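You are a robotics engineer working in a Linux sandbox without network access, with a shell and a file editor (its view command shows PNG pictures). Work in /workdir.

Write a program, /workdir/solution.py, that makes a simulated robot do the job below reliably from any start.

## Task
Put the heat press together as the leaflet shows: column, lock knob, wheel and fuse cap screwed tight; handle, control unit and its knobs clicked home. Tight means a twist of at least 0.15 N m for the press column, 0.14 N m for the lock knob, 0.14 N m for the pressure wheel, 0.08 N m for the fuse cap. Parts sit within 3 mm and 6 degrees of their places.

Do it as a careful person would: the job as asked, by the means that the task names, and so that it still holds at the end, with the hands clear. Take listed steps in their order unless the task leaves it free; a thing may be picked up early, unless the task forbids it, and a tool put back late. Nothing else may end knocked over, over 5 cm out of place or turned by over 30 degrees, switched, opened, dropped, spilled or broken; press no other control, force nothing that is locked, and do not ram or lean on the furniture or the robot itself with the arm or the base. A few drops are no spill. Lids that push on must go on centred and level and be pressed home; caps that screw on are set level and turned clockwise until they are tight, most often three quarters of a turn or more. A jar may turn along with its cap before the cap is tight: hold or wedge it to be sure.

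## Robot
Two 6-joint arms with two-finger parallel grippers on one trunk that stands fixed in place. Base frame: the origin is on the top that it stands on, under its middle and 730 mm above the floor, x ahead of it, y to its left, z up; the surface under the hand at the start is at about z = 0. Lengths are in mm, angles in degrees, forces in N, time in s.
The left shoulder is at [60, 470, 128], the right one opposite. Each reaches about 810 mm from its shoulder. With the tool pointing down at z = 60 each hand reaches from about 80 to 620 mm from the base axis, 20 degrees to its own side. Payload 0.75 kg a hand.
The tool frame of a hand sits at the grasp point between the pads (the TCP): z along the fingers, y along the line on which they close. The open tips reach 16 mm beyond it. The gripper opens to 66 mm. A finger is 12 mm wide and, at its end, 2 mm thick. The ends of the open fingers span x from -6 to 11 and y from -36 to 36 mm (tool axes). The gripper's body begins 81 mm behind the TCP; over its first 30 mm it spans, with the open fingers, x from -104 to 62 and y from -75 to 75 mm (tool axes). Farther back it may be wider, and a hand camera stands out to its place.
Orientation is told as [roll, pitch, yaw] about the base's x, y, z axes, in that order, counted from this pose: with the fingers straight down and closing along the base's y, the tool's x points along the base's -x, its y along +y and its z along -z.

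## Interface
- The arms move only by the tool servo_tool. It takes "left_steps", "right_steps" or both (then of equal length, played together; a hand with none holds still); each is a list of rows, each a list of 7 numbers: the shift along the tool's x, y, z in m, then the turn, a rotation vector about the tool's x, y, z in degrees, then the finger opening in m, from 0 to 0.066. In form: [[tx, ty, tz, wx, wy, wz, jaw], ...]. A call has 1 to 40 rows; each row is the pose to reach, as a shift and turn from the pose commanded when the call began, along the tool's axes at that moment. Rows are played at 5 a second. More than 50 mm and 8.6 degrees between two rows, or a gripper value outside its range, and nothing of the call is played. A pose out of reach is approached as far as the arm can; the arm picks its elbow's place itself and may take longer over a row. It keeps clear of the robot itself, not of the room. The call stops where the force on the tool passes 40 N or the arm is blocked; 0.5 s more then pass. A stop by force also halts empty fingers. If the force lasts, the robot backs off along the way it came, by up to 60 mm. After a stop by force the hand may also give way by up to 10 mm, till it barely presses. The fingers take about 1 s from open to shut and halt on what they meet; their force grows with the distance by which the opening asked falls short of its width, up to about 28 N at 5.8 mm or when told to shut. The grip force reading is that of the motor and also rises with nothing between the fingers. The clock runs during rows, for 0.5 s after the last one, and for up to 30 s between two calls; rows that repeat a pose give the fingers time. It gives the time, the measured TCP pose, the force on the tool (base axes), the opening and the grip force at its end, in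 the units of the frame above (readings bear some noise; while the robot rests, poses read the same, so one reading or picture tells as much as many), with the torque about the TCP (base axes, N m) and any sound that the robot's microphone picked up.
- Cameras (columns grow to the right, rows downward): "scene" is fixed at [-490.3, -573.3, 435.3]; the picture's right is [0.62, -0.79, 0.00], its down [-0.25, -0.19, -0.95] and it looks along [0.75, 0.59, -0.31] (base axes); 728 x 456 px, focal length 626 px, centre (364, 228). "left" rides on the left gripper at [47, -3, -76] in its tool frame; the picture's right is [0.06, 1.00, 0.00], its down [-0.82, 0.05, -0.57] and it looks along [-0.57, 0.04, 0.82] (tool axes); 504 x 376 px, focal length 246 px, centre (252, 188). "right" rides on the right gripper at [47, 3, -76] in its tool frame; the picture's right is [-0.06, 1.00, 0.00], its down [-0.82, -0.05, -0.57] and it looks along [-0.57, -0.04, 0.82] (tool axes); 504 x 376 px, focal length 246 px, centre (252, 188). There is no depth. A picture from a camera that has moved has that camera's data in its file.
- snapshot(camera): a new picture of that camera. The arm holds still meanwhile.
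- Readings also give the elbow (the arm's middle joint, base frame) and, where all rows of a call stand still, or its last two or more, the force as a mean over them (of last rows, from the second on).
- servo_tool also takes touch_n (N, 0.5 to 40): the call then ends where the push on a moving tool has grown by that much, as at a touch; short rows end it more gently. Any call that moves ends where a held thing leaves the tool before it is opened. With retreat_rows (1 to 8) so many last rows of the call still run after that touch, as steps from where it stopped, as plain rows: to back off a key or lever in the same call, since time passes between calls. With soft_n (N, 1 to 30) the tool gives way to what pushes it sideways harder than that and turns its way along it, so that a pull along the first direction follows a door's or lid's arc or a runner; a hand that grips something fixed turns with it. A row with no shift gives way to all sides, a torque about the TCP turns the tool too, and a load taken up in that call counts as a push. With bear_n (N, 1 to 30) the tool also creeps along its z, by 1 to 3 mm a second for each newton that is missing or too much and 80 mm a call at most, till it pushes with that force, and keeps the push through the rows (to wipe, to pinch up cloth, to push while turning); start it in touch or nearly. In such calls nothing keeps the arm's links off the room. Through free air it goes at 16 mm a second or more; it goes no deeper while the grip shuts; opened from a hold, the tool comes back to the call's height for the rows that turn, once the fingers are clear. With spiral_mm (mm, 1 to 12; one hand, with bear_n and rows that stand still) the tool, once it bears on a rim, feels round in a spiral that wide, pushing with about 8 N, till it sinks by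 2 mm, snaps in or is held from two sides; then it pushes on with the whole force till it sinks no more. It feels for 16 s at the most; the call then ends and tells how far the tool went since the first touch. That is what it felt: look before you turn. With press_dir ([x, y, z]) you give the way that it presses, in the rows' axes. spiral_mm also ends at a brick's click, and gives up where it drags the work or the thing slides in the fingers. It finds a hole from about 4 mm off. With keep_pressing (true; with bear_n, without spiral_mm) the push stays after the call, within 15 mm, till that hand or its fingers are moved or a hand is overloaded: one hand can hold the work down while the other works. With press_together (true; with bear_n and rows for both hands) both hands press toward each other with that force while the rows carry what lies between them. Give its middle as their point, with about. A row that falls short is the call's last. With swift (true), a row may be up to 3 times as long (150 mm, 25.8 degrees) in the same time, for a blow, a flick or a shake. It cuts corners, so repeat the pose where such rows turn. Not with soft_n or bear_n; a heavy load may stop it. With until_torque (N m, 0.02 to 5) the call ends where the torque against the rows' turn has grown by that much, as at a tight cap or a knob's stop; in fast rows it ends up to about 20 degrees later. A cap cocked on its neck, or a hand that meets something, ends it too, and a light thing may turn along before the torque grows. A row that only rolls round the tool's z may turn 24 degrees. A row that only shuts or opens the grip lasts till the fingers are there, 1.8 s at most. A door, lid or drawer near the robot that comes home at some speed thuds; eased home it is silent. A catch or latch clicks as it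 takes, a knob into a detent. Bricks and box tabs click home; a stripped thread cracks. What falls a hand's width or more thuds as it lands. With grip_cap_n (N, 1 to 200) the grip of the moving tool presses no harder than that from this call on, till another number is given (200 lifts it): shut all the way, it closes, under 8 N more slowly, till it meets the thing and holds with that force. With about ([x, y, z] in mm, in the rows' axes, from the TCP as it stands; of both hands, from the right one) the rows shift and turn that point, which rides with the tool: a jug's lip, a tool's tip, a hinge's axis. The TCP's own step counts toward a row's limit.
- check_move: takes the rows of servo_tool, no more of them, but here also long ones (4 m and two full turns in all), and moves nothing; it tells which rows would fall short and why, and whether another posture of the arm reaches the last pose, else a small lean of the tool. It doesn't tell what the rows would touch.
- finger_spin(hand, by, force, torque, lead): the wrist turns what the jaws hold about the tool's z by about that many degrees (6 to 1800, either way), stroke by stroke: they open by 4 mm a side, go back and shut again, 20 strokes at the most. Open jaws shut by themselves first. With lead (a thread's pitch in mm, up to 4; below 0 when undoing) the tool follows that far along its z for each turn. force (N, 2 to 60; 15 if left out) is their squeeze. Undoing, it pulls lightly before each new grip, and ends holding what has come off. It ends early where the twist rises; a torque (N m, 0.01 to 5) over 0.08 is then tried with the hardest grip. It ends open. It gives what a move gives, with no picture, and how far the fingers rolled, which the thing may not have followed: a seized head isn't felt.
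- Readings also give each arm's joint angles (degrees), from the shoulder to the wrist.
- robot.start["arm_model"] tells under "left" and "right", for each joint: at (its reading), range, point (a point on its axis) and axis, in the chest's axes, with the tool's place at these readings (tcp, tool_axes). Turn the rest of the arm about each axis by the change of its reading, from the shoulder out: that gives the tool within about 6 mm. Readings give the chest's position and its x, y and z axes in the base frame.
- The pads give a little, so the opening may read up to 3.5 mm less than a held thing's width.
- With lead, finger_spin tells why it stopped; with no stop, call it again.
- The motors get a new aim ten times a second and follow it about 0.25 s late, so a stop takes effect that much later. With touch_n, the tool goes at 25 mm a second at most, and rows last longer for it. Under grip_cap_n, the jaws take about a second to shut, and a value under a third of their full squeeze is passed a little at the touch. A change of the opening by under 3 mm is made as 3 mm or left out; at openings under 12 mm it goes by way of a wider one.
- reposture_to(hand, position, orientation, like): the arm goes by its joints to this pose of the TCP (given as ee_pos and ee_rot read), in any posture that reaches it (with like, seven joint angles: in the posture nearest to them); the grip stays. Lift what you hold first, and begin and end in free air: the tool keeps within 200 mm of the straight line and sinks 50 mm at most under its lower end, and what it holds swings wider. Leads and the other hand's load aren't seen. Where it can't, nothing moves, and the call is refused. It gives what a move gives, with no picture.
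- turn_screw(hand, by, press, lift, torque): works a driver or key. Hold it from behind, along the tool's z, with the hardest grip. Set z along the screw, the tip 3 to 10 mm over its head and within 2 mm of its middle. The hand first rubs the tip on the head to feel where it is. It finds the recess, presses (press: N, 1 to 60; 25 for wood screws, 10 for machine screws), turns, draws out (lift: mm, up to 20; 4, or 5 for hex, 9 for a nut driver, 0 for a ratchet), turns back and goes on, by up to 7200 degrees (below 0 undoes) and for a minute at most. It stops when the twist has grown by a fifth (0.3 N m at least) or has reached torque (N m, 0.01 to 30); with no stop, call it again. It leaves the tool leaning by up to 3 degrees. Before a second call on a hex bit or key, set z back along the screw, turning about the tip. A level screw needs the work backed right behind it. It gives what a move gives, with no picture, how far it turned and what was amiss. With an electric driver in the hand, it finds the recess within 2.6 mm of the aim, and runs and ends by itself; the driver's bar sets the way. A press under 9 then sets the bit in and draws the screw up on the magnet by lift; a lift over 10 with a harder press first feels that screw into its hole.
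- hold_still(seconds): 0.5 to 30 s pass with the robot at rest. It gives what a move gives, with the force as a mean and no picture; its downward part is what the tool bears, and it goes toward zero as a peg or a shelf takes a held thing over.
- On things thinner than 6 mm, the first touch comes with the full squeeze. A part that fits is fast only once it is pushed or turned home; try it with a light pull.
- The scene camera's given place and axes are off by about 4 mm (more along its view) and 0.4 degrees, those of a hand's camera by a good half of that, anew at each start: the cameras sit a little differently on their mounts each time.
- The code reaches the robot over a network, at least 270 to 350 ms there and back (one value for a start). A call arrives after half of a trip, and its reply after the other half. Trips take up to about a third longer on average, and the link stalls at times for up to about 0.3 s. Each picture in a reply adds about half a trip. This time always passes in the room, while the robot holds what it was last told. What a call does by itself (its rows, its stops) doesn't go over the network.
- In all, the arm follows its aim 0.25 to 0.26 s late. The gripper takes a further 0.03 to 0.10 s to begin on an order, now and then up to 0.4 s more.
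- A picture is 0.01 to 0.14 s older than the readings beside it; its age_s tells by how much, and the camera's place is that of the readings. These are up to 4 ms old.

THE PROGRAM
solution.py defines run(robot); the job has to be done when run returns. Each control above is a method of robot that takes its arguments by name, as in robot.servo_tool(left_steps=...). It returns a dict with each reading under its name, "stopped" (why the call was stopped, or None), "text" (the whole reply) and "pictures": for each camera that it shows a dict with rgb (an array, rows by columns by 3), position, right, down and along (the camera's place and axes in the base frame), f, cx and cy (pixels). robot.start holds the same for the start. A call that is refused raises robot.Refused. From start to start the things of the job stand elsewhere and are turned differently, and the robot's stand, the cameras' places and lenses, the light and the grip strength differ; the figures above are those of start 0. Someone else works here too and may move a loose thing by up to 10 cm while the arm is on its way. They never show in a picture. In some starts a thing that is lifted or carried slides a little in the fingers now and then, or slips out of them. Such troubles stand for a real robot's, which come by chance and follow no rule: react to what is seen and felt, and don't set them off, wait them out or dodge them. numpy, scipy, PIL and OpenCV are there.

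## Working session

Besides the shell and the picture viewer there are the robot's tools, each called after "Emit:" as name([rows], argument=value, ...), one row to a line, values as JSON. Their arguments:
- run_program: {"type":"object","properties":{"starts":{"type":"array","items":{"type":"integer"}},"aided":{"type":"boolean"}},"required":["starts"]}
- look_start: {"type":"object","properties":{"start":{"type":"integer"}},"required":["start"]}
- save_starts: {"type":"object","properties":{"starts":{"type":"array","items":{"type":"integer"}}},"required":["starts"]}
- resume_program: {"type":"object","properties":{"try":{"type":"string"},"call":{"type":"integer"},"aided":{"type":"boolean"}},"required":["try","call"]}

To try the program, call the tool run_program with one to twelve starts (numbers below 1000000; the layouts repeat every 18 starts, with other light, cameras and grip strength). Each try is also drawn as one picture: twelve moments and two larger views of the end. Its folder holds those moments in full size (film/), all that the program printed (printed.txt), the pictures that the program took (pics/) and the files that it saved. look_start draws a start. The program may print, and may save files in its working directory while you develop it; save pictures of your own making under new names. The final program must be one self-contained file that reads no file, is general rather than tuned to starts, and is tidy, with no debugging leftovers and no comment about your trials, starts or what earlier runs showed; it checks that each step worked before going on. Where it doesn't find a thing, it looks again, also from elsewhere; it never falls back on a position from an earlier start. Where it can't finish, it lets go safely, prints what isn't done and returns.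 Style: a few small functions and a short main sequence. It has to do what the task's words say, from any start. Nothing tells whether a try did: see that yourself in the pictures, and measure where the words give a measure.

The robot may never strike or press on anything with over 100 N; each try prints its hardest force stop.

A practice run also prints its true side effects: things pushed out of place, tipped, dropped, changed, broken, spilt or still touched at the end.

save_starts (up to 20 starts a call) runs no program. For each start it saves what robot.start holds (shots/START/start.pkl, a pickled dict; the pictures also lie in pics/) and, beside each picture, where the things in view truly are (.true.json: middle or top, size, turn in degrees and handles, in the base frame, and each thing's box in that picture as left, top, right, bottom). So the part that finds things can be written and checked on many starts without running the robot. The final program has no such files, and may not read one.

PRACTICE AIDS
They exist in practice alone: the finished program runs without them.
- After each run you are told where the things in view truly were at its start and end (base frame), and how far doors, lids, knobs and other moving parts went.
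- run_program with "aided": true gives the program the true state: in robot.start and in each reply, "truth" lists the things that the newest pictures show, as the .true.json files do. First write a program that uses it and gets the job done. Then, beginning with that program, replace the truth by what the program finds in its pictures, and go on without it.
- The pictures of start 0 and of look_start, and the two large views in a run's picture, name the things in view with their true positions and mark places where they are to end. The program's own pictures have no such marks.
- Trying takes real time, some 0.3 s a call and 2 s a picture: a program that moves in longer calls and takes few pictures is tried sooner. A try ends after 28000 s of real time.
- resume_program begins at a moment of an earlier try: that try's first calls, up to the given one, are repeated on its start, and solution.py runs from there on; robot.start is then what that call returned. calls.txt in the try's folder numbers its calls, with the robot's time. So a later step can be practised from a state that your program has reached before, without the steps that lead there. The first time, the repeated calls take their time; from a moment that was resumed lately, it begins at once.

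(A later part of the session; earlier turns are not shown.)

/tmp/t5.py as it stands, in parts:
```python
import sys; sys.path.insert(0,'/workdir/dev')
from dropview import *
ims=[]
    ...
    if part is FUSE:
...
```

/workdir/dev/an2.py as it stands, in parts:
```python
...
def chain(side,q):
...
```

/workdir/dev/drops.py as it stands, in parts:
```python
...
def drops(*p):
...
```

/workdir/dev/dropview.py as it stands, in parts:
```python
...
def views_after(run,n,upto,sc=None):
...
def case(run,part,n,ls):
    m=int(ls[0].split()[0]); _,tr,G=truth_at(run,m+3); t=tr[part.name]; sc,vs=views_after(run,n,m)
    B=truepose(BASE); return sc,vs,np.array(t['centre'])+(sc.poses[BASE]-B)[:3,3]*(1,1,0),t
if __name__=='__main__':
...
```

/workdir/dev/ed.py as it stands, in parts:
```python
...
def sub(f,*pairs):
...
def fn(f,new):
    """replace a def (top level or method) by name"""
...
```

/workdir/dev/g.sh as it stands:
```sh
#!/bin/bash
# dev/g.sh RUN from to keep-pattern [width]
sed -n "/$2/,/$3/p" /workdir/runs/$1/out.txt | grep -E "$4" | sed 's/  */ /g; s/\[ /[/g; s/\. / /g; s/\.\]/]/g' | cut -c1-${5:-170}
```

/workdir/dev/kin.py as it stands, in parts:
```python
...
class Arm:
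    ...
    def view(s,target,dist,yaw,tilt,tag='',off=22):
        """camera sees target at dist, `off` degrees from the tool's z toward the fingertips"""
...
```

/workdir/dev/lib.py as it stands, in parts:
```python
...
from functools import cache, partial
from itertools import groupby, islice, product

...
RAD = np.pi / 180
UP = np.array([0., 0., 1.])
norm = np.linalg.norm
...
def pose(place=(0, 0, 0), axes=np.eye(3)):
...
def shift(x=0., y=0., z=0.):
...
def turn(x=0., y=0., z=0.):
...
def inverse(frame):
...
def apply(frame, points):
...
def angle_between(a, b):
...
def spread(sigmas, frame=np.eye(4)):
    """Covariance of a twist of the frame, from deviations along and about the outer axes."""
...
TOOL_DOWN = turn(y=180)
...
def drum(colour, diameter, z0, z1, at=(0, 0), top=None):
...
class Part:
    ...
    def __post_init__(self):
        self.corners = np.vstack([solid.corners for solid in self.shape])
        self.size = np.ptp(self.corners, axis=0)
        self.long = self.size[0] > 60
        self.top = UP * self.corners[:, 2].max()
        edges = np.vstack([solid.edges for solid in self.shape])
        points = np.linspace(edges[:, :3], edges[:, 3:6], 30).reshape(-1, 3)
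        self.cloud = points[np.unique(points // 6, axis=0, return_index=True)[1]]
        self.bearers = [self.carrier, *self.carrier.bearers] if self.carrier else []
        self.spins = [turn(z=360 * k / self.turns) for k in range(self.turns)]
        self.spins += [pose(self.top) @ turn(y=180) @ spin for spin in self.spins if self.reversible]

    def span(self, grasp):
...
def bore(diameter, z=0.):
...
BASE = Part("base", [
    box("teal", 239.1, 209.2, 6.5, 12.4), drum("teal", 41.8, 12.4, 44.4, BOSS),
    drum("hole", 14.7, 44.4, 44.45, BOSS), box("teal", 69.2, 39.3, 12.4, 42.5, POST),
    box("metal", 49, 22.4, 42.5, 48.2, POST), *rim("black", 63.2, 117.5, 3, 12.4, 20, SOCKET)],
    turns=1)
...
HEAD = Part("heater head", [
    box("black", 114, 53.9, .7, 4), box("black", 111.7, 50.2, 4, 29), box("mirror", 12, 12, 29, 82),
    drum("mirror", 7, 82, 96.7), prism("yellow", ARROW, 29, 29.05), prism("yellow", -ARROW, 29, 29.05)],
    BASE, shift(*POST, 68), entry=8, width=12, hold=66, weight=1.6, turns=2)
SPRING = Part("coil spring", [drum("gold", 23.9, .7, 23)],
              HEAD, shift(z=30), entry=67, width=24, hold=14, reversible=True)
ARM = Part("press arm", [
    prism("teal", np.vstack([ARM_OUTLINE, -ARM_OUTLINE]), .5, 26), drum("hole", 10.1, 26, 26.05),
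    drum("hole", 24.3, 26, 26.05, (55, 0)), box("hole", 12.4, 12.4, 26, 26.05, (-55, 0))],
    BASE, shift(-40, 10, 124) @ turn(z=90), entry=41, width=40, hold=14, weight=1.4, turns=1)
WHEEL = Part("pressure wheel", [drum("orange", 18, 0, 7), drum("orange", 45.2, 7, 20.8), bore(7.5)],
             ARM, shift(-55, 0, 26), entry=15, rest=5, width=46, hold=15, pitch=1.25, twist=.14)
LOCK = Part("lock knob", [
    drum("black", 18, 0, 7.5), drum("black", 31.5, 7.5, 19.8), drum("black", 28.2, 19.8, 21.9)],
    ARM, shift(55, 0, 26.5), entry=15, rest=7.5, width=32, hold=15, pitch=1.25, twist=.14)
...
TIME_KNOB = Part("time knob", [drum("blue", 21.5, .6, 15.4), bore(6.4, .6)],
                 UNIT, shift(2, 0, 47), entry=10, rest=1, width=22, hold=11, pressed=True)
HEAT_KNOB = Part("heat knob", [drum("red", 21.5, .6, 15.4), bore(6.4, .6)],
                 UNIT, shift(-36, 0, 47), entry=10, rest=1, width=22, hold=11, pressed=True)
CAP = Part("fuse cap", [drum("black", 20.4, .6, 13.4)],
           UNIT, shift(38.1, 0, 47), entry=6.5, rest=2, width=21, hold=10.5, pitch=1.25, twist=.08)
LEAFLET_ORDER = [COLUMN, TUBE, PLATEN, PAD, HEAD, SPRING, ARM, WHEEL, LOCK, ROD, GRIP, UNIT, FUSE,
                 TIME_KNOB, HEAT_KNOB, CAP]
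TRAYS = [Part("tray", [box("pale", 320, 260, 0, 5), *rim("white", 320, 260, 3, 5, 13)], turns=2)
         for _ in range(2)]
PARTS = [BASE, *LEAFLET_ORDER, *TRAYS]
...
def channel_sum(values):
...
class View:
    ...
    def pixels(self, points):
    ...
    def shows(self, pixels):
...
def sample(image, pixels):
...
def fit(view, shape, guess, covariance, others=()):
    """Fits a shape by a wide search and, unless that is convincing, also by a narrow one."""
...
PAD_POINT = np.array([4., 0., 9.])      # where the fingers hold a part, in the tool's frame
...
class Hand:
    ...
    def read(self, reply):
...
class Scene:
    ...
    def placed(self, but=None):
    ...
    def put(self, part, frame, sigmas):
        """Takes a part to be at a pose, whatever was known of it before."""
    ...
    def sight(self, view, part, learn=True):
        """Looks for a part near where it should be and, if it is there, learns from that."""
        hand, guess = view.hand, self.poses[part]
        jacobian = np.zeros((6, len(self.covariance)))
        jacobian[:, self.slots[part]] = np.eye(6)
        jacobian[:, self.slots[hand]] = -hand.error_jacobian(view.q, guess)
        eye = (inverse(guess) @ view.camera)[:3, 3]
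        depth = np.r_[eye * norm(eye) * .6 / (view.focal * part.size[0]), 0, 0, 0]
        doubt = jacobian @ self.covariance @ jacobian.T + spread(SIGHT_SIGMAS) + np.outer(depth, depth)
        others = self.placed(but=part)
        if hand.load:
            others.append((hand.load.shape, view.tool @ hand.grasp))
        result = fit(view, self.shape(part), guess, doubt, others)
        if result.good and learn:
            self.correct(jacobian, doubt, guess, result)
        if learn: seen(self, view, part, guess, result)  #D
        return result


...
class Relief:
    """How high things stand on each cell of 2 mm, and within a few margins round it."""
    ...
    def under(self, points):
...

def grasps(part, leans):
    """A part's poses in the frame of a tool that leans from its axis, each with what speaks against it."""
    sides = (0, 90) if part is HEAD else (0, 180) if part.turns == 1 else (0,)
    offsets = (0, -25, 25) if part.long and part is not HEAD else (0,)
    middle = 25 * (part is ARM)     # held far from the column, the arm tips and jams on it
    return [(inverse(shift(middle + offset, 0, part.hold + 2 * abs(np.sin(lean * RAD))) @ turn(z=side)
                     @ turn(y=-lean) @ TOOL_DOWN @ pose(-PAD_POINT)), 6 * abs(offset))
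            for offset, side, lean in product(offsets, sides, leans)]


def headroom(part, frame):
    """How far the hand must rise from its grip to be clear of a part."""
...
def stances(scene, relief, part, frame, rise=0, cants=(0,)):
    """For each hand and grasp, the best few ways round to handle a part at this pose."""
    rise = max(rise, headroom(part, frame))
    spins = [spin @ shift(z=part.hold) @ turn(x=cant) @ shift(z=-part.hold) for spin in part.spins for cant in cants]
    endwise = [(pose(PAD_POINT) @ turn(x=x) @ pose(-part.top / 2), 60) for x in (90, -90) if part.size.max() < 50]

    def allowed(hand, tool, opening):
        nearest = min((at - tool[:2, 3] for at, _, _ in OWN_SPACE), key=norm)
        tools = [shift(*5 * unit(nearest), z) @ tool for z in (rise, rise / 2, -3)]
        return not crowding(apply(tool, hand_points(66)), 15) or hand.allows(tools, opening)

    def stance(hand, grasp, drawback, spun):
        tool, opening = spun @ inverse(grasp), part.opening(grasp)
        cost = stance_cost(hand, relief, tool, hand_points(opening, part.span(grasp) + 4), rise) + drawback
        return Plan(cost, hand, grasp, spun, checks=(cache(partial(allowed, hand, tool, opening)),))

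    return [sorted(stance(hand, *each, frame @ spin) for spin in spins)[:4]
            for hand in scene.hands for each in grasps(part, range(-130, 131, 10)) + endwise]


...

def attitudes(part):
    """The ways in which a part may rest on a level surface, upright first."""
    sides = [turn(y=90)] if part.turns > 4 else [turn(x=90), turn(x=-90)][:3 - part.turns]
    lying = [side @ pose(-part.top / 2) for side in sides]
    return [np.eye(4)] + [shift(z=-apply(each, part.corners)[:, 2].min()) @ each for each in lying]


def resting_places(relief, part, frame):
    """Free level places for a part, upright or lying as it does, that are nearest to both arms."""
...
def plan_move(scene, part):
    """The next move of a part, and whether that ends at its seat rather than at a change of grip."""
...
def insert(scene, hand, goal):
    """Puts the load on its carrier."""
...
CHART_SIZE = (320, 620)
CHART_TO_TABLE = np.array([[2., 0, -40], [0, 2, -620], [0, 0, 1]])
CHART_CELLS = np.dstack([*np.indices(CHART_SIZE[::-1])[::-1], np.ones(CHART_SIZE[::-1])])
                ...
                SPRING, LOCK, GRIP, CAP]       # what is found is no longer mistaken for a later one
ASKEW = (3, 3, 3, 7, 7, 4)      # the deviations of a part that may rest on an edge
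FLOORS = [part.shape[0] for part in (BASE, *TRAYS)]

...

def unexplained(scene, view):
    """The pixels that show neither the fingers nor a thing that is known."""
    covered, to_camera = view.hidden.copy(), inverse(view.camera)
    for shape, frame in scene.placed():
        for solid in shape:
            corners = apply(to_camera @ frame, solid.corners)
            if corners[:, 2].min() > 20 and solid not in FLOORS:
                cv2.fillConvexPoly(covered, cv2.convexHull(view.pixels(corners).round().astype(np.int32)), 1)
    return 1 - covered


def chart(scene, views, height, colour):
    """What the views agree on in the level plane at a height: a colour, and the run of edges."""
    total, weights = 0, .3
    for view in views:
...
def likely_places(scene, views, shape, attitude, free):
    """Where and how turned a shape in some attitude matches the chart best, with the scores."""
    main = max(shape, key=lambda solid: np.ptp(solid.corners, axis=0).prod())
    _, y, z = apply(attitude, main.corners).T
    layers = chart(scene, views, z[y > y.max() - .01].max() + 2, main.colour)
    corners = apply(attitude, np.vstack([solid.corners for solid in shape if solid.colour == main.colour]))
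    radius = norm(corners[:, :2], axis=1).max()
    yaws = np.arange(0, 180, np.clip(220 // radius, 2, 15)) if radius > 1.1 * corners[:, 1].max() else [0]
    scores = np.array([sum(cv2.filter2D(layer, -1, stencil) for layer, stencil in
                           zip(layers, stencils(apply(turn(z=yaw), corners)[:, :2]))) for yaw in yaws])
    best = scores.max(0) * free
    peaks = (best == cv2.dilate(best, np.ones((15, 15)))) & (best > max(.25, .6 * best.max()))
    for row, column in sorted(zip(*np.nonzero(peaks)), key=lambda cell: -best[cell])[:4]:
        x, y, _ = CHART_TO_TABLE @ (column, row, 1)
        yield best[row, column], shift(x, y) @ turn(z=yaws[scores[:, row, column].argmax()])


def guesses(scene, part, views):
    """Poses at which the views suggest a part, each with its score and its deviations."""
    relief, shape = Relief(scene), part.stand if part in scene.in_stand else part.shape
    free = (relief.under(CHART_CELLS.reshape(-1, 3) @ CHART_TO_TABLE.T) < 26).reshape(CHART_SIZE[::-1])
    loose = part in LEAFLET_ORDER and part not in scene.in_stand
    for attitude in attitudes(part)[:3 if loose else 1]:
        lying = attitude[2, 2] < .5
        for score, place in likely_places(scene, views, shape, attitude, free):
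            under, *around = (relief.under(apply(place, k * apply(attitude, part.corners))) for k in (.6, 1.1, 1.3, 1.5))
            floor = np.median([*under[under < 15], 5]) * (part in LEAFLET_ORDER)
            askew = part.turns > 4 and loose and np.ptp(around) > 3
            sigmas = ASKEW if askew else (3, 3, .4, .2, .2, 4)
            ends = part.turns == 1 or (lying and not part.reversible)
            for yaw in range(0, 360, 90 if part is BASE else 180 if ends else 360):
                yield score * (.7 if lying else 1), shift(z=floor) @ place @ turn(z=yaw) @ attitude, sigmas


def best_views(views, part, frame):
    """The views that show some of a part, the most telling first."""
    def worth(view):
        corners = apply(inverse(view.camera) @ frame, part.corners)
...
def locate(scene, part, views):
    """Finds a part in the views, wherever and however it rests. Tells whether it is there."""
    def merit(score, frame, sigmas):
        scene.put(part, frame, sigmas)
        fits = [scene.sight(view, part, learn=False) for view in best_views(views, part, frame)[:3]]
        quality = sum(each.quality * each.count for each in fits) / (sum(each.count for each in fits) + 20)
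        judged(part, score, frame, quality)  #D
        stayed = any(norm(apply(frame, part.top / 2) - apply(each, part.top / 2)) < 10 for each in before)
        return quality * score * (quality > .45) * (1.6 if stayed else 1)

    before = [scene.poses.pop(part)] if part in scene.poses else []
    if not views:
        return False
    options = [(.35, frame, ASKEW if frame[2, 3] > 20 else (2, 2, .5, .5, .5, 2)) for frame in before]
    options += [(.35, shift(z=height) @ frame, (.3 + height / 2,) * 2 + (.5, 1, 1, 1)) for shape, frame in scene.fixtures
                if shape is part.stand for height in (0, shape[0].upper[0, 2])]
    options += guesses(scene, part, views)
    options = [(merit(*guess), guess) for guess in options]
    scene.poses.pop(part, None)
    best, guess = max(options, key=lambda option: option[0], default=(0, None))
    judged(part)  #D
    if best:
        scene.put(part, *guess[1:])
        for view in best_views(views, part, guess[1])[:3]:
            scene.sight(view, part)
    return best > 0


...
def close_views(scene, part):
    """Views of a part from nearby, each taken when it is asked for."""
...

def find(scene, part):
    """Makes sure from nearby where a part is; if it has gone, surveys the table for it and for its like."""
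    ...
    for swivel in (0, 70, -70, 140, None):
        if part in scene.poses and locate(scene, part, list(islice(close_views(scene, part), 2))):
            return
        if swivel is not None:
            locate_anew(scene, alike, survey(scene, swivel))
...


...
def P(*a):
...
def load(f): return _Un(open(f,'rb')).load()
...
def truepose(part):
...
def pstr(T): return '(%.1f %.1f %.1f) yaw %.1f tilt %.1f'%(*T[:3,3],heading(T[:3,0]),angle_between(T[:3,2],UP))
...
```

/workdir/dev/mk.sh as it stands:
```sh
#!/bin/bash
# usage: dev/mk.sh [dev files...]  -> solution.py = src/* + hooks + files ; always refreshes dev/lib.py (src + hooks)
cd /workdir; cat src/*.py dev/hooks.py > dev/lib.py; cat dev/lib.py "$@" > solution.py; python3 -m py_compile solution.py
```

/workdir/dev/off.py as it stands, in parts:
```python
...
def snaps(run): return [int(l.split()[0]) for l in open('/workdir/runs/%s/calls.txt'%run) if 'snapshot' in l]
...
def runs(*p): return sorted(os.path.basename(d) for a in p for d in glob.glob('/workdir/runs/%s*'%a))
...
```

```bash
cd /workdir && python3 - <<'E'
import sys; sys.path.insert(0,'/workdir/dev')
from ed import *
sub('f','(view.focal * part.size[0])','(view.focal * max(part.size[0], 20))')
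fn('i','''
def unexplained(scene, view):
    """The pixels that show neither the fingers nor a thing that is known, unless it is a bare floor."""
    covered, to_camera = view.hidden.copy(), inverse(view.camera)
    for shape, frame in scene.placed():
        for solid in shape:
            corners = apply(to_camera @ frame, np.linspace(solid.edges[:, :3], solid.edges[:, 3:6], 9).reshape(-1, 3))
            if len(corners := corners[corners[:, 2] > 20]):
                outline = cv2.convexHull(view.pixels(corners).round().astype(np.int32))
                cv2.polylines(covered, [outline], True, 1, 5)
                if solid not in FLOORS:
                    cv2.fillConvexPoly(covered, outline, 1)
    return 1 - covered
''')
sub('i','''[:4]:
        x, y, _ = CHART''','''[:6]:
        x, y, _ = CHART''')
sub('dev/dropview.py','''    B=truepose(BASE); return''','''    sc.fixtures=[(next((p.stand for p in PARTS if p.stand and np.array_equal(p.stand[0].corners,s[0].corners)),s),f) for s,f in sc.fixtures]
    B=truepose(BASE); return''')
E
dev/mk.sh dev/e12.py; (python3 /tmp/t5.py &) ; python3 dev/dropbench.py 045 column rod fuse
```

```text
045_start39 [(np.float64(0.6190476190476191), 41), (np.float64(0.5), 43)] 2 [ 330.15 -198.61    8.14]
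045_start52 [(np.float64(0.8536585365853658), 40), (np.float64(0.7906976744186046), 42)] 2 [ 384.28 -358.      8.79]
36 column tilt 100 ERR 118 tilt 90 s0.35 q0.31 d87 t0 | s0.35 q0.29 d94 t0 | s0.38 q0.25 d254 t0 | s0.35 q0.31 d87 t0
36 fuse tilt 90 ERR 3 tilt 90 s0.53 q0.45 d3 t90 | s0.56 q0.18 d103 t0 | s0.35 q0.28 d32 t0 | s0.53 q0.45 d3 t90
37 le rod tilt 90 ERR 2 tilt 90 s0.54 q0.74 d2 t90 | s0.40 q0.33 d125 t90 | s0.43 q0.25 d56 t0 | s0.54 q0.74 d2 t90
37 fuse tilt 0 ERR 12 tilt 0 s0.35 q0.53 d12 t0 | s0.35 q0.46 d2 t0 | s0.47 q0.21 d29 t90 | s0.35 q0.46 d2 t0
38 column tilt 0 ERR 3 tilt 0 s0.35 q0.80 d16 t0 | s0.35 q0.24 d21 t0 | s0.35 q0.24 d43 t0 | s0.35 q0.80 d16 t0
39 fuse tilt 90 ERR 3 tilt 90 s0.58 q0.45 d3 t90 | s0.64 q0.27 d141 t0 | s0.35 q0.35 d72 t0 | s0.58 q0.45 d3 t90
40 column tilt 90 ERR 133 tilt 98 s0.38 q0.59 d134 t90 | s0.39 q0.55 d7 t90 | s0.35 q0.60 d110 t90 | s0.39 q0.55 d7 t90
40 fuse tilt 0 ERR 2 tilt 0 s0.72 q0.59 d1 t0 | s0.64 q0.24 d96 t0 | s0.33 q0.38 d117 t90 | s0.72 q0.59 d1 t0
41 le rod tilt 90 ERR 3 tilt 90 s0.62 q0.68 d1 t90 | s0.49 q0.24 d178 t0 | s0.55 q0.20 d236 t0 | s0.62 q0.68 d1 t90
41 fuse tilt 0 ERR 120 tilt 90 s0.57 q0.62 d114 t90 | s0.35 q0.65 d7 t0 | s0.47 q0.34 d84 t90 | s0.35 q0.65 d7 t0
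42 column tilt 90 ERR 10 tilt 90 s0.36 q0.46 d18 t90 | s0.36 q0.40 d18 t90 | s0.31 q0.32 d162 t0 | s0.36 q0.40 d18 t90
43 fuse tilt 90 ERR 1 tilt 90 s0.43 q0.59 d1 t90 | s0.35 q0.27 d51 t0 | s0.35 q0.20 d17 t0 | s0.43 q0.59 d1 t90
45 le rod tilt 90 ERR 3 tilt 89 s0.57 q0.74 d4 t90 | s0.35 q0.24 d101 t0 | s0.51 q0.15 d110 t0 | s0.57 q0.74 d4 t90
45 fuse tilt 90 ERR 1 tilt 90 s0.49 q0.76 d6 t90 | s0.35 q0.24 d40 t0 | s0.52 q0.16 d76 t0 | s0.49 q0.76 d6 t90
52 column tilt 0 ERR 3 tilt 0 s0.35 q0.74 d18 t0 | s0.35 q0.26 d23 t0 | s0.28 q0.25 d166 t0 | s0.35 q0.74 d18 t0
52 fuse tilt 90 ERR 2 tilt 90 s0.55 q0.66 d3 t90 | s0.60 q0.28 d17 t0 | s0.35 q0.32 d47 t0 | s0.55 q0.66 d3 t90
```

View /workdir/view/m.png

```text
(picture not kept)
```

```bash
cd /workdir && python3 - <<'E'
import sys; sys.path.insert(0,'/workdir/dev')
from ed import *
sub('i','''    options += [(.35, shift(z=height) @ frame, (.3 + height / 2,) * 2 + (.5, 1, 1, 1)) for shape, frame in scene.fixtures
                if shape is part.stand for height in (0, shape[0].upper[0, 2])]
''','')
fn('i','''
def guesses(scene, part, views):
    """Poses at which the views suggest a part, each with its score and its deviations."""
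    relief, shape = Relief(scene), part.stand if part in scene.in_stand else part.shape
    free = (relief.under(CHART_CELLS.reshape(-1, 3) @ CHART_TO_TABLE.T) < 26).reshape(CHART_SIZE[::-1])
    loose = part in LEAFLET_ORDER and part not in scene.in_stand
    for attitude in attitudes(part)[:3 if loose else 1]:
        lying = abs(attitude[2, 2]) < .5
        for score, place in likely_places(scene, views, shape, attitude, free):
            under, *around = (relief.under(apply(place, k * apply(attitude, part.corners))) for k in (.6, 1.1, 1.3, 1.5))
            floor = np.median([*under[under < 15], 5]) * (part in LEAFLET_ORDER)
            askew = part.turns > 4 and loose and np.ptp(around) > 3
            sigmas = ASKEW if askew else (3, 3, .4, .2, .2, 4)
            ends = part.turns == 1 or (lying and not part.reversible)
            for yaw in range(0, 360, 90 if part is BASE else 180 if ends else 360):
                yield score * (.7 if lying else 1), shift(z=floor) @ place @ turn(z=yaw) @ attitude, sigmas
    for stand in (frame for fixture, frame in scene.fixtures if fixture is part.stand):
        yield .45, stand, (.3, .3, .5, 1, 1, 1)
        yield .35, shift(z=part.stand[0].upper[0, 2]) @ stand, (6, 6, .5, 1, 1, 1)
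''')
fn('g','''
def attitudes(part):
    """The ways in which a part may rest on a level surface: upright, lying and, if it is squat, upside down."""
    sides = [turn(y=90)] if part.turns > 4 else [turn(x=90), turn(x=-90)][:3 - part.turns]
    sides += [turn(y=180)] * (part in (WHEEL, LOCK, TIME_KNOB, HEAT_KNOB, CAP))
    others = [side @ pose(-part.top / 2) for side in sides]
    return [np.eye(4)] + [shift(z=-apply(each, part.corners)[:, 2].min()) @ each for each in others]
''')
sub('c','[drum("black", 20.4, .6, 13.4)]','[drum("black", 20.4, .6, 13.4), bore(13, .6)]')
E
dev/mk.sh dev/e12.py; cat > /tmp/t7.py <<'E'
import sys; sys.path.insert(0,'/workdir/dev')
from dropview import *
J=[]; lib.judged=lambda part,s=None,f=None,q=None: s is not None and J.append((q*s,s,q,f))
for run in runs(*sys.argv[1:]):
    L=open('runs/%s/out.txt'%run).read().split('\n'); out=[]
    for part in (WHEEL,LOCK,TIME_KNOB,HEAT_KNOB,CAP):
      ms=[int(l.split()[0]) for l in L if ' locate %s:'%part.name in l][1:]
      for m in ms[-1:]:
        sn=[s for s in snaps(run) if s<=m]; sc,vs=views_after(run,sn[-3],m); J.clear(); tr=load('runs/%s/ck/%d.pkl'%(run,[s for s in snaps(run)+[m] if s>m or s==m==snaps(run)[-1]][0]-1))[1]
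        locate(sc,part,vs); b=lambda z:max([j[:3] for j in J if j[3][2,2]*z>.5 and j[1]!=.35],default=(0,0,0))[1:]
        out.append('%s %s U%.2f/%.2f F%.2f/%.2f'%(part.name[:4],tr.get(part.name,{}).get('tilt',''),*b(1),*b(-1)))
    print(run[:3],run[-2:],' | '.join(out),flush=True)
E
(python3 /tmp/t7.py 045_start39 045_start42 036_start44 036_start42 044_start5 > /tmp/a.txt 2>&1 &) ; python3 /tmp/t7.py 044_start6 044_start7 041_start22; sleep 20; cat /tmp/a.txt
```

```text
041 22 pres 0 U1.46/0.75 F1.39/0.59 | lock 0 U0.97/0.65 F0.97/0.53 | time 0 U1.47/0.70 F1.47/0.63 | heat 0 U1.39/0.78 F1.36/0.70 | fuse 0 U1.06/0.74 F1.04/0.60
044 62 pres  U1.42/0.82 F1.48/0.73 | lock  U0.79/0.60 F0.74/0.58 | time  U1.45/0.70 F1.44/0.66 | heat  U1.40/0.72 F1.40/0.65 | fuse  U1.24/0.76 F1.25/0.63
044 63 pres  U1.42/0.84 F1.48/0.73 | lock  U1.19/0.78 F1.09/0.66 | time  U1.49/0.77 F1.49/0.69 | heat  U1.49/0.78 F1.52/0.69 | fuse  U1.29/0.78 F1.30/0.67
044 65 pres  U1.30/0.80 F1.32/0.71 | lock  U1.33/0.70 F1.31/0.64 | time  U1.50/0.75 F1.52/0.71 | heat  U1.53/0.75 F1.51/0.70 | fuse  U1.25/0.78 F1.23/0.64
044 68 pres  U1.39/0.74 F1.30/0.62 | lock  U1.05/0.80 F1.05/0.79 | time  U1.47/0.79 F1.49/0.72 | heat  U1.50/0.74 F1.50/0.64 | fuse  U1.17/0.75 F1.17/0.64
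044 70 pres  U0.99/0.77 F0.93/0.75 | lock  U0.72/0.32 F0.73/0.39 | time  U1.51/0.75 F1.50/0.69 | heat  U1.55/0.75 F1.54/0.69 | fuse  U1.16/0.75 F1.16/0.64
044 71 pres  U1.31/0.82 F1.36/0.76 | lock  U0.98/0.68 F1.00/0.73 | time  U1.52/0.77 F1.51/0.71 | heat  U1.51/0.75 F1.51/0.68 | fuse  U1.05/0.77 F1.05/0.65
036 42 pres 2 U1.21/0.81 F1.15/0.71 | lock 90 U1.00/0.62 F0.77/0.53 | time 0 U1.56/0.78 F1.56/0.70 | heat 0 U1.42/0.76 F1.41/0.69 | fuse 0 U1.39/0.77 F1.39/0.64
036 44 pres 0 U1.43/0.76 F1.47/0.65 | lock 0 U0.80/0.57 F0.74/0.64 | time 89 U1.27/0.30 F1.28/0.29 | heat 87 U1.27/0.33 F1.26/0.33 | fuse  U1.20/0.72 F1.19/0.51
044 54 pres  U1.16/0.83 F1.21/0.66 | lock  U0.82/0.64 F0.83/0.54 | time  U1.47/0.73 F1.47/0.67 | heat  U1.25/0.75 F1.25/0.68 | fuse  U1.19/0.79 F1.17/0.65
044 55 pres  U1.38/0.86 F1.42/0.77 | lock  U1.03/0.59 F0.87/0.59 | time  U1.48/0.78 F1.48/0.71 | heat  U1.46/0.80 F1.45/0.72 | fuse  U1.05/0.78 F1.07/0.67
044 56 pres  U1.46/0.80 F1.50/0.64 | lock  U0.78/0.54 F0.77/0.64 | time  U1.50/0.80 F1.52/0.72 | heat  U1.60/0.77 F1.60/0.69 | fuse  U1.21/0.78 F1.22/0.65
044 59 pres  U1.34/0.80 F1.46/0.65 | lock  U1.25/0.74 F1.10/0.69 | time  U1.45/0.79 F1.44/0.72 | heat  U1.46/0.74 F1.44/0.68 | fuse  U0.97/0.77 F0.98/0.67
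045 39 pres 0 U1.29/0.77 F1.22/0.72 | lock 180 U0.98/0.64 F1.08/0.62
045 42 time 0 U1.57/0.78 F1.58/0.73 | heat 180 U0.00/0.00 F0.00/0.00
```

```bash
cd /workdir && python3 - <<'E'
import sys; sys.path.insert(0,'/workdir/dev')
from ed import *
fn('g','''
def attitudes(part):
    """The ways in which a part may rest on a level surface, upright first."""
    sides = [turn(y=90)] if part.turns > 4 else [turn(x=90), turn(x=-90)][:3 - part.turns]
    lying = [side @ pose(-part.top / 2) for side in sides]
    return [np.eye(4)] + [shift(z=-apply(each, part.corners)[:, 2].min()) @ each for each in lying]
''')
sub('i','lying = abs(attitude[2, 2]) < .5','lying = attitude[2, 2] < .5')
sub('c','[drum("black", 20.4, .6, 13.4), bore(13, .6)]','[drum("black", 20.4, .6, 13.4)]')
E
dev/mk.sh dev/e12.py; cat > /tmp/t7.py <<'E'
import sys; sys.path.insert(0,'/workdir/dev')
from dropview import *
def ratios(scene,part,views):
    flipped = scene.poses[part] @ pose(part.top) @ turn(y=180); r=[]
    for view in views:
        frame = inverse(view.camera) @ fit(view, part.shape, flipped, spread((3,3,.5,.5,.5,.1)), scene.placed(part)).pose
        middle, rim = (np.median(channel_sum(sample(view.image, view.pixels(apply(frame, bore(d).upper))[None]))) for d in (3,16))
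        r.append(middle/rim)
    return r
for run in runs(*sys.argv[1:]):
    L=open('runs/%s/out.txt'%run).read().split('\n'); out=[]
    for part in (WHEEL,LOCK,TIME_KNOB,HEAT_KNOB,CAP):
      ms=[int(l.split()[0]) for i,l in enumerate(L) if ' locate %s:'%part.name in l and any(x.startswith('#####') for x in L[i:i+5])]
      for m in ms[-2:] if run<'04' or run>'045' else ms[-1:]:
        sn=[s for s in snaps(run) if s<=m]; sc,vs=views_after(run,sn[-3],m); tr=load('runs/%s/ck/%d.pkl'%(run,[s for s in snaps(run)+[m] if s>m or s==m==snaps(run)[-1]][0]-1))
        sc.poses[part]=tr[0].poses[part]
        out.append('%s %s %.2f %.2f'%(part.name[:4],tr[1].get(part.name,{}).get('tilt',''),*ratios(sc,part,vs)))
    print(run[:3],run[-2:],' | '.join(out),flush=True)
E
(python3 /tmp/t7.py 045_start39 045_start42 036_start44 036_start42 044_start5 > /tmp/a.txt 2>&1 &) ; python3 /tmp/t7.py 044_start6 044_start7 041; sleep 3; cat /tmp/a.txt
```

```text
041 22 pres 0 1.00 0.99 | lock 0 1.08 1.00 | time 0 0.99 1.08 | heat 0 0.90 0.99 | fuse 0 1.11 1.02
041 39 pres 0 0.99 1.02 | lock 0 1.05 1.03 | time 0 0.98 1.02 | heat 0 0.94 1.10 | fuse  1.11 1.18
041 42 pres 2 1.04 1.00 | lock 0 1.07 1.05 | time 0 0.98 1.03 | heat 0 0.93 1.11 | fuse 0 1.07 1.03
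041 43 pres 0 1.00 0.99 | lock 0 1.08 1.01 | time 0 1.00 1.01 | heat 0 1.11 1.01 | fuse 0 1.04 1.12
041 44 pres 0 1.03 1.00 | lock 0 1.06 1.13 | time 0 0.89 1.12 | heat 0 0.88 0.88 | fuse  0.93 1.21
041 45 pres 0 1.01 0.99 | lock 0 1.09 1.07 | time 0 1.01 1.09 | heat 0 1.04 0.94 | fuse 0 1.15 1.01
041 46 pres 3 1.03 1.00 | lock 0 0.97 1.03 | time 0 1.01 1.02 | heat 0 0.94 1.00 | fuse 0 0.91 1.13
041 48 pres 0 0.99 1.00 | lock 0 1.05 1.05 | time 0 0.99 1.07 | heat 0 0.99 0.93 | fuse 0 1.01 1.17
041 49 pres 0 1.01 0.99 | lock 0 1.08 1.01 | time 0 0.92 1.10 | heat 0 0.96 1.00 | fuse 0 0.98 1.16
041 51 pres 0 1.00 1.00 | lock 0 0.93 1.01 | time 0 1.03 1.06 | heat 0 0.89 1.00 | fuse 0 1.12 1.04
044 62 pres  1.04 1.01 | lock  1.04 1.09 | time  0.96 1.10 | heat  0.99 0.98 | fuse  1.18 1.07
044 63 pres  1.01 0.99 | lock  1.04 1.09 | time  0.99 1.09 | heat  1.03 1.04 | fuse  1.11 1.00
044 65 pres  1.00 1.02 | lock  0.97 1.08 | time  1.07 1.00 | heat  1.02 1.00 | fuse  1.03 1.05
044 68 pres  1.05 1.02 | lock  1.02 1.36 | time  1.04 1.00 | heat  0.97 1.03 | fuse  1.19 1.05
044 70 pres  0.93 1.02 | time  0.99 0.95 | heat  1.10 1.01 | fuse  1.13 1.03
044 71 pres  1.01 0.99 | lock  1.07 0.96 | time  1.05 1.02 | heat  1.02 0.99 | fuse  0.77 1.01
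036 42 pres 2 1.03 1.00 | lock 90 1.45 1.27 | lock 90 1.34 1.27 | time 0 0.95 1.01 | heat 0 0.92 1.11 | fuse 0 1.09 1.04
036 44 pres 0 1.00 1.02 | lock 0 1.06 1.10 | time 87 0.90 0.97 | time 89 0.97 1.01 | heat 89 0.94 1.20 | heat 87 0.89 1.09 | fuse  0.98 1.38 | fuse  0.98 1.31
044 54 pres  1.02 1.00 | lock  0.89 1.00 | time  0.94 1.07 | heat  0.94 0.98 | fuse  1.00 1.03
044 55 pres  0.97 1.00 | lock  1.15 1.08 | time  0.99 1.03 | heat  0.89 1.02 | fuse  1.04 1.05
044 56 pres  1.02 0.99 | lock  1.05 1.01 | time  1.03 1.00 | heat  1.01 0.99 | fuse  1.04 1.03
044 59 pres  0.96 0.93 | lock  1.05 0.99 | time  1.02 1.07 | heat  1.01 1.13 | fuse  0.92 1.13
045 39 pres 0 1.00 1.01 | lock 180 0.05 0.03 | lock 180 0.06 0.01
045 42 time 0 0.98 1.02 | heat 180 0.24 0.14 | heat 180 0.28 0.16
```

```bash
cd /workdir && python3 - <<'E'
import sys; sys.path.insert(0,'/workdir/dev')
from ed import *
sub('i','''def find(scene, part):''','''def bore_evidence(scene, view, part, frame):
    """Above 0 if the view shows a dark hole in the underside of a part at this pose, below 0 if it shows none."""
    frame = inverse(view.camera) @ fit(view, part.shape, frame, spread(LEVEL, frame), scene.placed(but=part)).pose
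    rings = [view.pixels(apply(frame, bore(diameter).upper)) for diameter in (3, 16)]
    middle, around = (np.median(channel_sum(sample(view.image, ring[None]))) for ring in rings)
    return (.55 - middle / (around + 1)) * (angle_between(frame[:3, 2], frame[:3, 3]) < 65 and view.shows(rings[0]).all())


def tell_ends(scene, part, views):
    """Sees by its bore which way round a knob rests, since its outline hardly tells."""
    for view in views:
        frame = scene.poses[part]
        evidence = bore_evidence(scene, view, part, frame) - bore_evidence(scene, view, part, frame @ part.upended)
        if evidence < -.1:
            P("   UPENDED", evidence)  #D
            scene.put(part, frame @ part.upended, LEVEL)
            scene.sight(view, part)
        if abs(evidence) > .1:
            return


def find(scene, part):''','''        if part in scene.poses and locate(scene, part, list(islice(close_views(scene, part), 2))):
            return
''','''        views = close_views(scene, part)
        if part in scene.poses and locate(scene, part, first := list(islice(views, 2))):
            return tell_ends(scene, part, chain(first, islice(views, 5)) if part in KNOBS else ())
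''','''ASKEW = (3, 3, 3, 7, 7, 4)      # the deviations of a part that may rest on an edge
''','''# The deviations of a part that rests level, and of one that may rest on an edge.
LEVEL, ASKEW = (3, 3, .4, .2, .2, 4), (3, 3, 3, 7, 7, 4)
''','ASKEW if askew else (3, 3, .4, .2, .2, 4)','ASKEW if askew else LEVEL',
'''        stayed = any(norm(apply(frame, part.top / 2) - apply(each, part.top / 2)) < 10 for each in before)
''','''        stayed = any(norm(apply(frame - each, part.top / 2)) < 10 and frame[:3, 2] @ each[:3, 2] > -.5 for each in before)
''')
sub('a','import groupby','import chain, groupby')
sub('c','''        self.spins += [pose(self.top) @ turn(y=180) @ spin for spin in self.spins if self.reversible]
''','''        self.upended = pose(self.top) @ turn(y=180)
        self.spins += [self.upended @ spin for spin in self.spins if self.reversible]
''','''TRAYS = [''','''KNOBS = [WHEEL, LOCK, TIME_KNOB, HEAT_KNOB, CAP]
TRAYS = [''')
fn('g','''
def grasps(part, leans):
    """A part's poses in the frame of a tool that leans from its axis, each with what speaks against it."""
    sides = (0, 90) if part is HEAD else (0, 180) if part.turns == 1 else (0,)
    offsets = (0, -25, 25) if part.long and part is not HEAD else (0,)
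    middle = 25 * (part is ARM)     # held far from the column, the arm tips and jams on it
    for offset, side, lean in product(offsets, sides, leans):
        height = part.hold + 2 * abs(np.sin(lean * RAD)) if abs(lean) < 130 else part.top[2] / 2
        tool = shift(middle + offset, 0, height) @ turn(z=side) @ turn(y=-lean) @ TOOL_DOWN @ pose(-PAD_POINT)
        yield inverse(tool), 6 * abs(offset)
''')
sub('g','grasps(part, range(-130, 131, 10)) + endwise','(*grasps(part, range(-140, 141, 10)), *endwise)')
E
dev/mk.sh dev/e12.py; cat > /tmp/t8.py <<'E'
import sys; sys.path.insert(0,'/workdir/dev')
from dropview import *
for run,part,n,ls in drops('045'):
    if part.name.split()[-1] not in sys.argv[1:]: continue
    sc,vs,c,t=case(run,part,n,ls); ok=locate(sc,part,vs)
    if not ok: continue
    for h in sc.hands: h.shunned=[]
    if part in KNOBS: tell_ends(sc,part,vs)
    T=sc.poses[part]; print(run[-2:],part.name,'tilt',t['tilt'],'ERR %.0f tilt %.0f'%(norm(apply(T,part.top/2)-c),angle_between(T[:3,2],UP)),end=' ')
    try:
      for k in range(3):
        plan,final=plan_move(sc,part); print('| %s cost %.0f lean %.0f take %.0f'%(plan.hand.side,plan.cost,angle_between(plan.grasp[:3,2],-UP),angle_between((plan.source@inverse(plan.grasp))[:3,2],-UP)),final or pstr(plan.goal),end=' ')
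        if final: break
        sc.poses[part]=plan.goal
    except Trouble as e: print(e,end='')
    print(flush=True)
E
(python3 /tmp/t8.py knob rod > /tmp/a.txt 2>&1 &) ; python3 /tmp/t8.py fuse column; cat /tmp/a.txt
```

```text
36 press column tilt 100 ERR 118 tilt 90 neither hand can take the press column to its place
36 fuse tilt 90 ERR 3 tilt 90 | right cost 743 lean 50 take 40 True 
37 fuse tilt 0 ERR 2 tilt 0 | right cost 51 lean 30 take 30 True 
38 press column tilt 0 ERR 3 tilt 0 | left cost 1 lean 0 take 0 True 
39 fuse tilt 90 ERR 3 tilt 90 | right cost 821 lean 130 take 42 True 
40 press column tilt 90 ERR 133 tilt 98 neither hand can take the press column to its place
40 fuse tilt 0 ERR 2 tilt 0 | right cost 21 lean 10 take 10 True 
41 fuse tilt 0 ERR 120 tilt 90 | right cost 738 lean 50 take 40 True 
42 press column tilt 90 ERR 10 tilt 90 neither hand can take the press column to its place
43 fuse tilt 90 ERR 1 tilt 90 | right cost 735 lean 50 take 40 True 
45 fuse tilt 90 ERR 1 tilt 90 | right cost 753 lean 130 take 40 True 
52 press column tilt 0 ERR 3 tilt 0 | left cost 47 lean 30 take 30 True 
52 fuse tilt 90 ERR 2 tilt 90 | right cost 755 lean 130 take 40 True 
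37 handle rod tilt 90 ERR 2 tilt 90 | right cost 623 lean 90 take 14 True 
38 heat knob tilt 0 ERR 1 tilt 0 | right cost 51 lean 20 take 20 True 
39 lock knob tilt 180 ERR 4 tilt 0 | right cost 77 lean 0 take 0 (175.0 15.0 0.0) yaw 75.0 tilt 0.0 | left cost 0 lean 0 take 0 True 
41 handle rod tilt 90 ERR 3 tilt 90 | right cost 115 lean 80 take 10 True 
   UPENDED -0.3280496
42 heat knob tilt 180 ERR 2 tilt 180 | right cost 550 lean 130 take 50 (171.2 -6.7 10.8) yaw 176.6 tilt 90.0 | left cost 109 lean 60 take 30 True 
45 handle rod tilt 90 ERR 3 tilt 89 | right cost 511 lean 60 take 31 True 
45 time knob tilt 0 ERR 1 tilt 0 | right cost 14 lean 0 take 0 True 
```

```bash
cd /workdir; python3 - <<'E'
import sys; sys.path.insert(0,'/workdir/dev')
from ed import *
sub('i','''        views = close_views(scene, part)
        if part in scene.poses and locate(scene, part, first := list(islice(views, 2))):
            return tell_ends(scene, part, chain(first, islice(views, 5)) if part in KNOBS else ())
''','''        if part in scene.poses and locate(scene, part, views := list(islice(close_views(scene, part), 2))):
            if part in KNOBS:
                tell_ends(scene, part, chain(views, islice(close_views(scene, part), 6)))
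            return
''',''' < 10 and frame[:3, 2] @ each[:3, 2] > -.5 for''',''' < 10 for''')
sub('g','''        height = part.hold + 2 * abs(np.sin(lean * RAD)) if abs(lean) < 130 else part.top[2] / 2
''','''        height = part.top[2] / 2 if part in KNOBS and abs(lean) > 120 else part.hold + 2 * abs(np.sin(lean * RAD))
''')
E
dev/mk.sh dev/e12.py; grep 'locate coil' runs/045_start43/out.txt | cut -c1-120 | head -12; grep -h 'see coil\|load coil' runs/044*/out.txt | awk '{print $5}' | sort | uniq -c | tr '\n' ' '; dev/g.sh 041_start45 '## coil' 'TROUBLE 345' . | tail; dev/g.sh 041_start49 '## control' 'TROUBLE 951' . | tail
```

```text
 49 locate coil spring: 0.42 s0.69 q0.61 (310 272) U0 | 0.23 s0.54 q0.42 (310 274) L13 | 0.19 s0.65 q0.29 (114 -118) U0
 495 locate coil spring: 0.66 s0.99 q0.67 (310 274) U0 | 0.25 s0.35 q0.71 (310 272) U-0 | 0.22 s0.58 q0.38 (310 272) L16
 516 locate coil spring: 0.20 s0.44 q0.45 (320 278) L65 | 0.13 s0.55 q0.23 (320 276) U0 | 0.00 s0.35 q0.00 (312 211) U-4
 541 locate coil spring: 0.27 s0.65 q0.43 (322 282) L156 | 0.21 s0.62 q0.35 (320 278) U0
 567 locate coil spring: 0.26 s0.62 q0.42 (322 282) L156 | 0.25 s0.60 q0.41 (318 276) U0
 593 locate coil spring: 0.21 s0.60 q0.35 (320 280) L156 | 0.21 s0.63 q0.34 (322 280) U0
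 619 locate coil spring: 0.23 s0.51 q0.45 (320 278) L156 | 0.14 s0.36 q0.38 (324 284) U0
 647 locate coil spring: 0.25 s0.62 q0.40 (320 280) L156 | 0.20 s0.61 q0.33 (322 284) U0
 673 locate coil spring: 0.23 s0.64 q0.36 (320 280) L156 | 0.21 s0.64 q0.33 (318 276) U0
 699 locate coil spring: 0.27 s0.59 q0.46 (320 278) U0 | 0.23 s0.59 q0.38 (322 282) L156
 704 locate coil spring: 0.28 s0.67 q0.42 (320 280) L156 | 0.22 s0.76 q0.29 (318 278) U0 | 0.12 s0.35 q0.34 (322 278) U0
 729 locate coil spring: 0.23 s0.56 q0.41 (318 278) L156 | 0.15 s0.38 q0.40 (316 274) U0
      1 q0.27       1 q0.47       1 q0.56       1 q0.57       2 q0.59       2 q0.62       1 q0.63       3 q0.64       1 q0.65       1 q0.66       3 q0.67       2 q0.68       3 q0.70       3 q0.71       1 q0.72       4 q0.73       3 q0.74       3 q0.75       3 q0.76       3 q0.77       2 q0.78       2 q0.79       2 q0.80       7 q0.81       3 q0.82       5 q0.83       5 q0.84       4 q0.85       7 q0.86       5 q0.87       4 q0.88       4 q0.89       5 q0.90       1 q0.91       3 q0.92       5 q0.93       1 q0.94       2 q0.95       1 q0.96       3 q0.98  1174 see press arm q0.78 n54 d[-0 0.4 0.1 0 -0 0.1] err [-2 5.5 0.7] tilt 0/0.1
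 1174 see heater head q0.91 n131 d[0.2 0.7 -0.5 0 0 0.2] err [-0.8 4.9 -0.1] tilt 0/0.4
 1176 see base q0.95 n185 d[-0.1 0.4 -0.1 0 -0 0 ] err [-1.5 4.7 -0.4] tilt 0/0.1
 1176 see pressure wheel q0.93 n67 d[-0.5 -0.2 0.8 -0 0 0 ] err [-2 4.8 -0.4] tilt 0/0.1
 1176 see press arm q0.78 n68 d[-0.1 0.4 0.2 -0 -0.1 -0.1] err [-2 5.5 0.7] tilt 0/0.1
 1176 see heater head q0.64 n95 d[0.1 -1.1 1.3 -0 0.1 -0 ] err [-1.2 4.6 0 ] tilt 0/0.3
 head miss [0.36 0.61 0.43 0.11 -0.32 1.58]
== CHECKPOINT fuse cap real 2936 cpu 208 call 1176
ALL DONE
RSS 314
 1292 see press arm q0.65 n19 d[-0 -0 -0 0 -0 0] err [-7 4.4 0.7] tilt 0/0.3
 1292 see heater head q0.94 n109 d[-0.4 0.5 0.7 -0 -0 0.4] err [-6.4 4.7 -0.1] tilt 0/0.3
 1295 see base q0.95 n150 d[0.2 -0.5 -0.5 -0.1 -0 0 ] err [-6.8 4 -0.4] tilt 0/0.1
 1295 see pressure wheel q0.90 n66 d[-0.6 0.2 0.1 0 -0.1 -0 ] err [-6.3 4.5 -0.2] tilt 0/0.0
 1295 see press arm q0.68 n91 d[-0.5 -0.1 -0 0 -0 -0 ] err [-7.1 3.8 0.6] tilt 0/0.3
 1295 see heater head q0.94 n123 d[0 -0 0.2 0.1 -0 -0 ] err [-6.5 4.3 -0 ] tilt 0/0.3
 head miss [-0.12 -0.57 0.32 -0.3 0.1 -0.43]
== CHECKPOINT fuse cap real 3306 cpu 223 call 1295
ALL DONE
RSS 315
```

```bash
cd /workdir && python3 - <<'E'
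import sys; sys.path.insert(0,'/workdir/dev')
from ed import *
sub('f','''        result = fit(view, self.shape(part), guess, doubt, others)
''','''        result = fit(view, self.shape(part), guess, doubt, others)
        if part is SPRING:      # its coils leave gaps in the outline
            result.quality *= 1.25
''')
E
for r in 041_start45 041_start49; do grep -B8 -m1 'fingers missed' runs/$r/out.txt | sed 's/  */ /g' | cut -c1-170; done; grep -B22 -m1 'fuse does not go home' runs/044_start55/out.txt | sed 's/  */ /g' | cut -c1-150
```

```text
 337 locate coil spring: 0.66 s0.92 q0.72 (244 306) U0 | 0.25 s0.35 q0.72 (243 305) U-0 | 0.21 s0.55 q0.39 (244 306) L104
 337 see coil spring q0.77 n34 d[-1.2 0.8 -1.4 -0. -0. -0.4] err [-2.2 7. 0.1] tilt 0/0.0
 337 see coil spring q0.92 n53 d[-0.2 -1.5 3.6 0. 0. -0.3] err [-1.7 6.3 0. ] tilt 0/0.0
##### coil spring left cost 47 lean 0 True
 339 see coil spring q0.90 n61 d[-0.2 -0.2 2.6 0.1 0. -0.5] err [-1.7 6.2 0.2] tilt 0/0.0
 344 see coil spring q0.00 n80 d[ 0. 0. -0. -0. 0. 0.] err [-45.7 58.2 0.2] tilt 0/0.0
 at grasp [-0.1 -0.05 -0.01 0.07 0.69 0.06]
 width 0.0
!!!!! TROUBLE 345 the fingers missed the coil spring
 938 see control unit q0.91 n338 d[ 0.2 0.3 -0.3 0. 0.1 0. ] err [-5.8 2.5 -0.5] tilt 0/0.0
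##### control unit left cost 33 lean 0 True
 941 see control unit q0.89 n444 d[-0.2 -0. 0.1 -0. 0.1 0.1] err [-5.8 2.5 -0.5] tilt 0/0.1
 settle 1.3 0.9
 settle 1.1 0.9 0.2
 950 see control unit q0.03 n610 d[ 0.2 -0.1 0.5 0. 0. -0. ] err [ 19.2 -81.5 -0.5] tilt 0/0.1
 at grasp [ 0.91 0.21 2.16 -0.19 1.31 -0.09]
 width 0.0
!!!!! TROUBLE 951 the fingers missed the control unit
 push [ 2.77 8.21 -19. ] [-1.1 -3.1 24. ] [-1.42 -3.32 7.98]
 press left lean 0
 1008 see control unit q0.96 n253 d[-0.2 -0.1 0.1 -0. -0. 0.1]
 push [-0. -0. -4.] [ 0.8 -1. 3.2] [-0.25 0.86 27.61]
 push [ 0.14 -0.28 -4. ] [ 0.9 -1.4 4.1] [-0.66 1.48 24. ]
 push [ 0.41 -0.75 -4. ] [-1.6 0.8 10.9] [-0.36 0.97 22.4 ]
 push [ 0.54 -1.01 -4. ] [ 1.1 -2.1 15.6] [-0.26 0.87 22.4 ]
 push [ 0.64 -1.2 -7. ] [ 0.7 -1.1 19.5] [ 0.11 0.82 22.39]
 push [ 0.65 -1.33 -10. ] [-1.2 3.2 19.7] [ 0.45 0.87 22.18]
 push [ 0.62 -1.42 -13. ] [-1.4 3.7 20.7] [ 0.58 0.86 22.18]
 push [ 0.56 -1.49 -16. ] [ 1.9 2. 24.9] [ 0.77 0.95 22.07]
 push [ 0.48 -1.56 -19. ] [ 0. 2.5 26. ] [ 0.79 1.03 21.97]
 push [ 0.41 -1.64 -22. ] [ 2. 0.1 29.5] [ 0.89 1.13 21.77]
 push [ 0.34 -1.73 -25. ] [-0.6 4.9 31. ] [ 1.4 1.03 21.47]
 [1022 servo_tool t=2337.6] stopped in row 4 (left hand): the force on the tool passed its limit at 42 N (the readings are from after the stop); the c
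 push [-0. -0. -4.] [-1.4 0.4 3.4] [-0.66 0.29 27.62]
 push [ 0.15 -0.16 -4. ] [-0.5 -1. 4.7] [-0.58 0.81 24.61]
 push [ 0.33 -0.44 -4. ] [ 1. -0.9 4.5] [-0.04 0.44 21.59]
 push [ 0.36 -0.54 -4. ] [-0.3 -0.4 13.7] [ 0.07 0.32 21.18]
 push [ 0.35 -0.58 -7. ] [ 1.1 -0.4 17.8] [ 0.2 0.27 21.08]
 push [ 0.31 -0.58 -10. ] [ 3.1 -3.4 21.8] [ 0.37 0.31 21.07]
 home False 20.082386607081574
!!!!! TROUBLE 1034 the fuse does not go home
```

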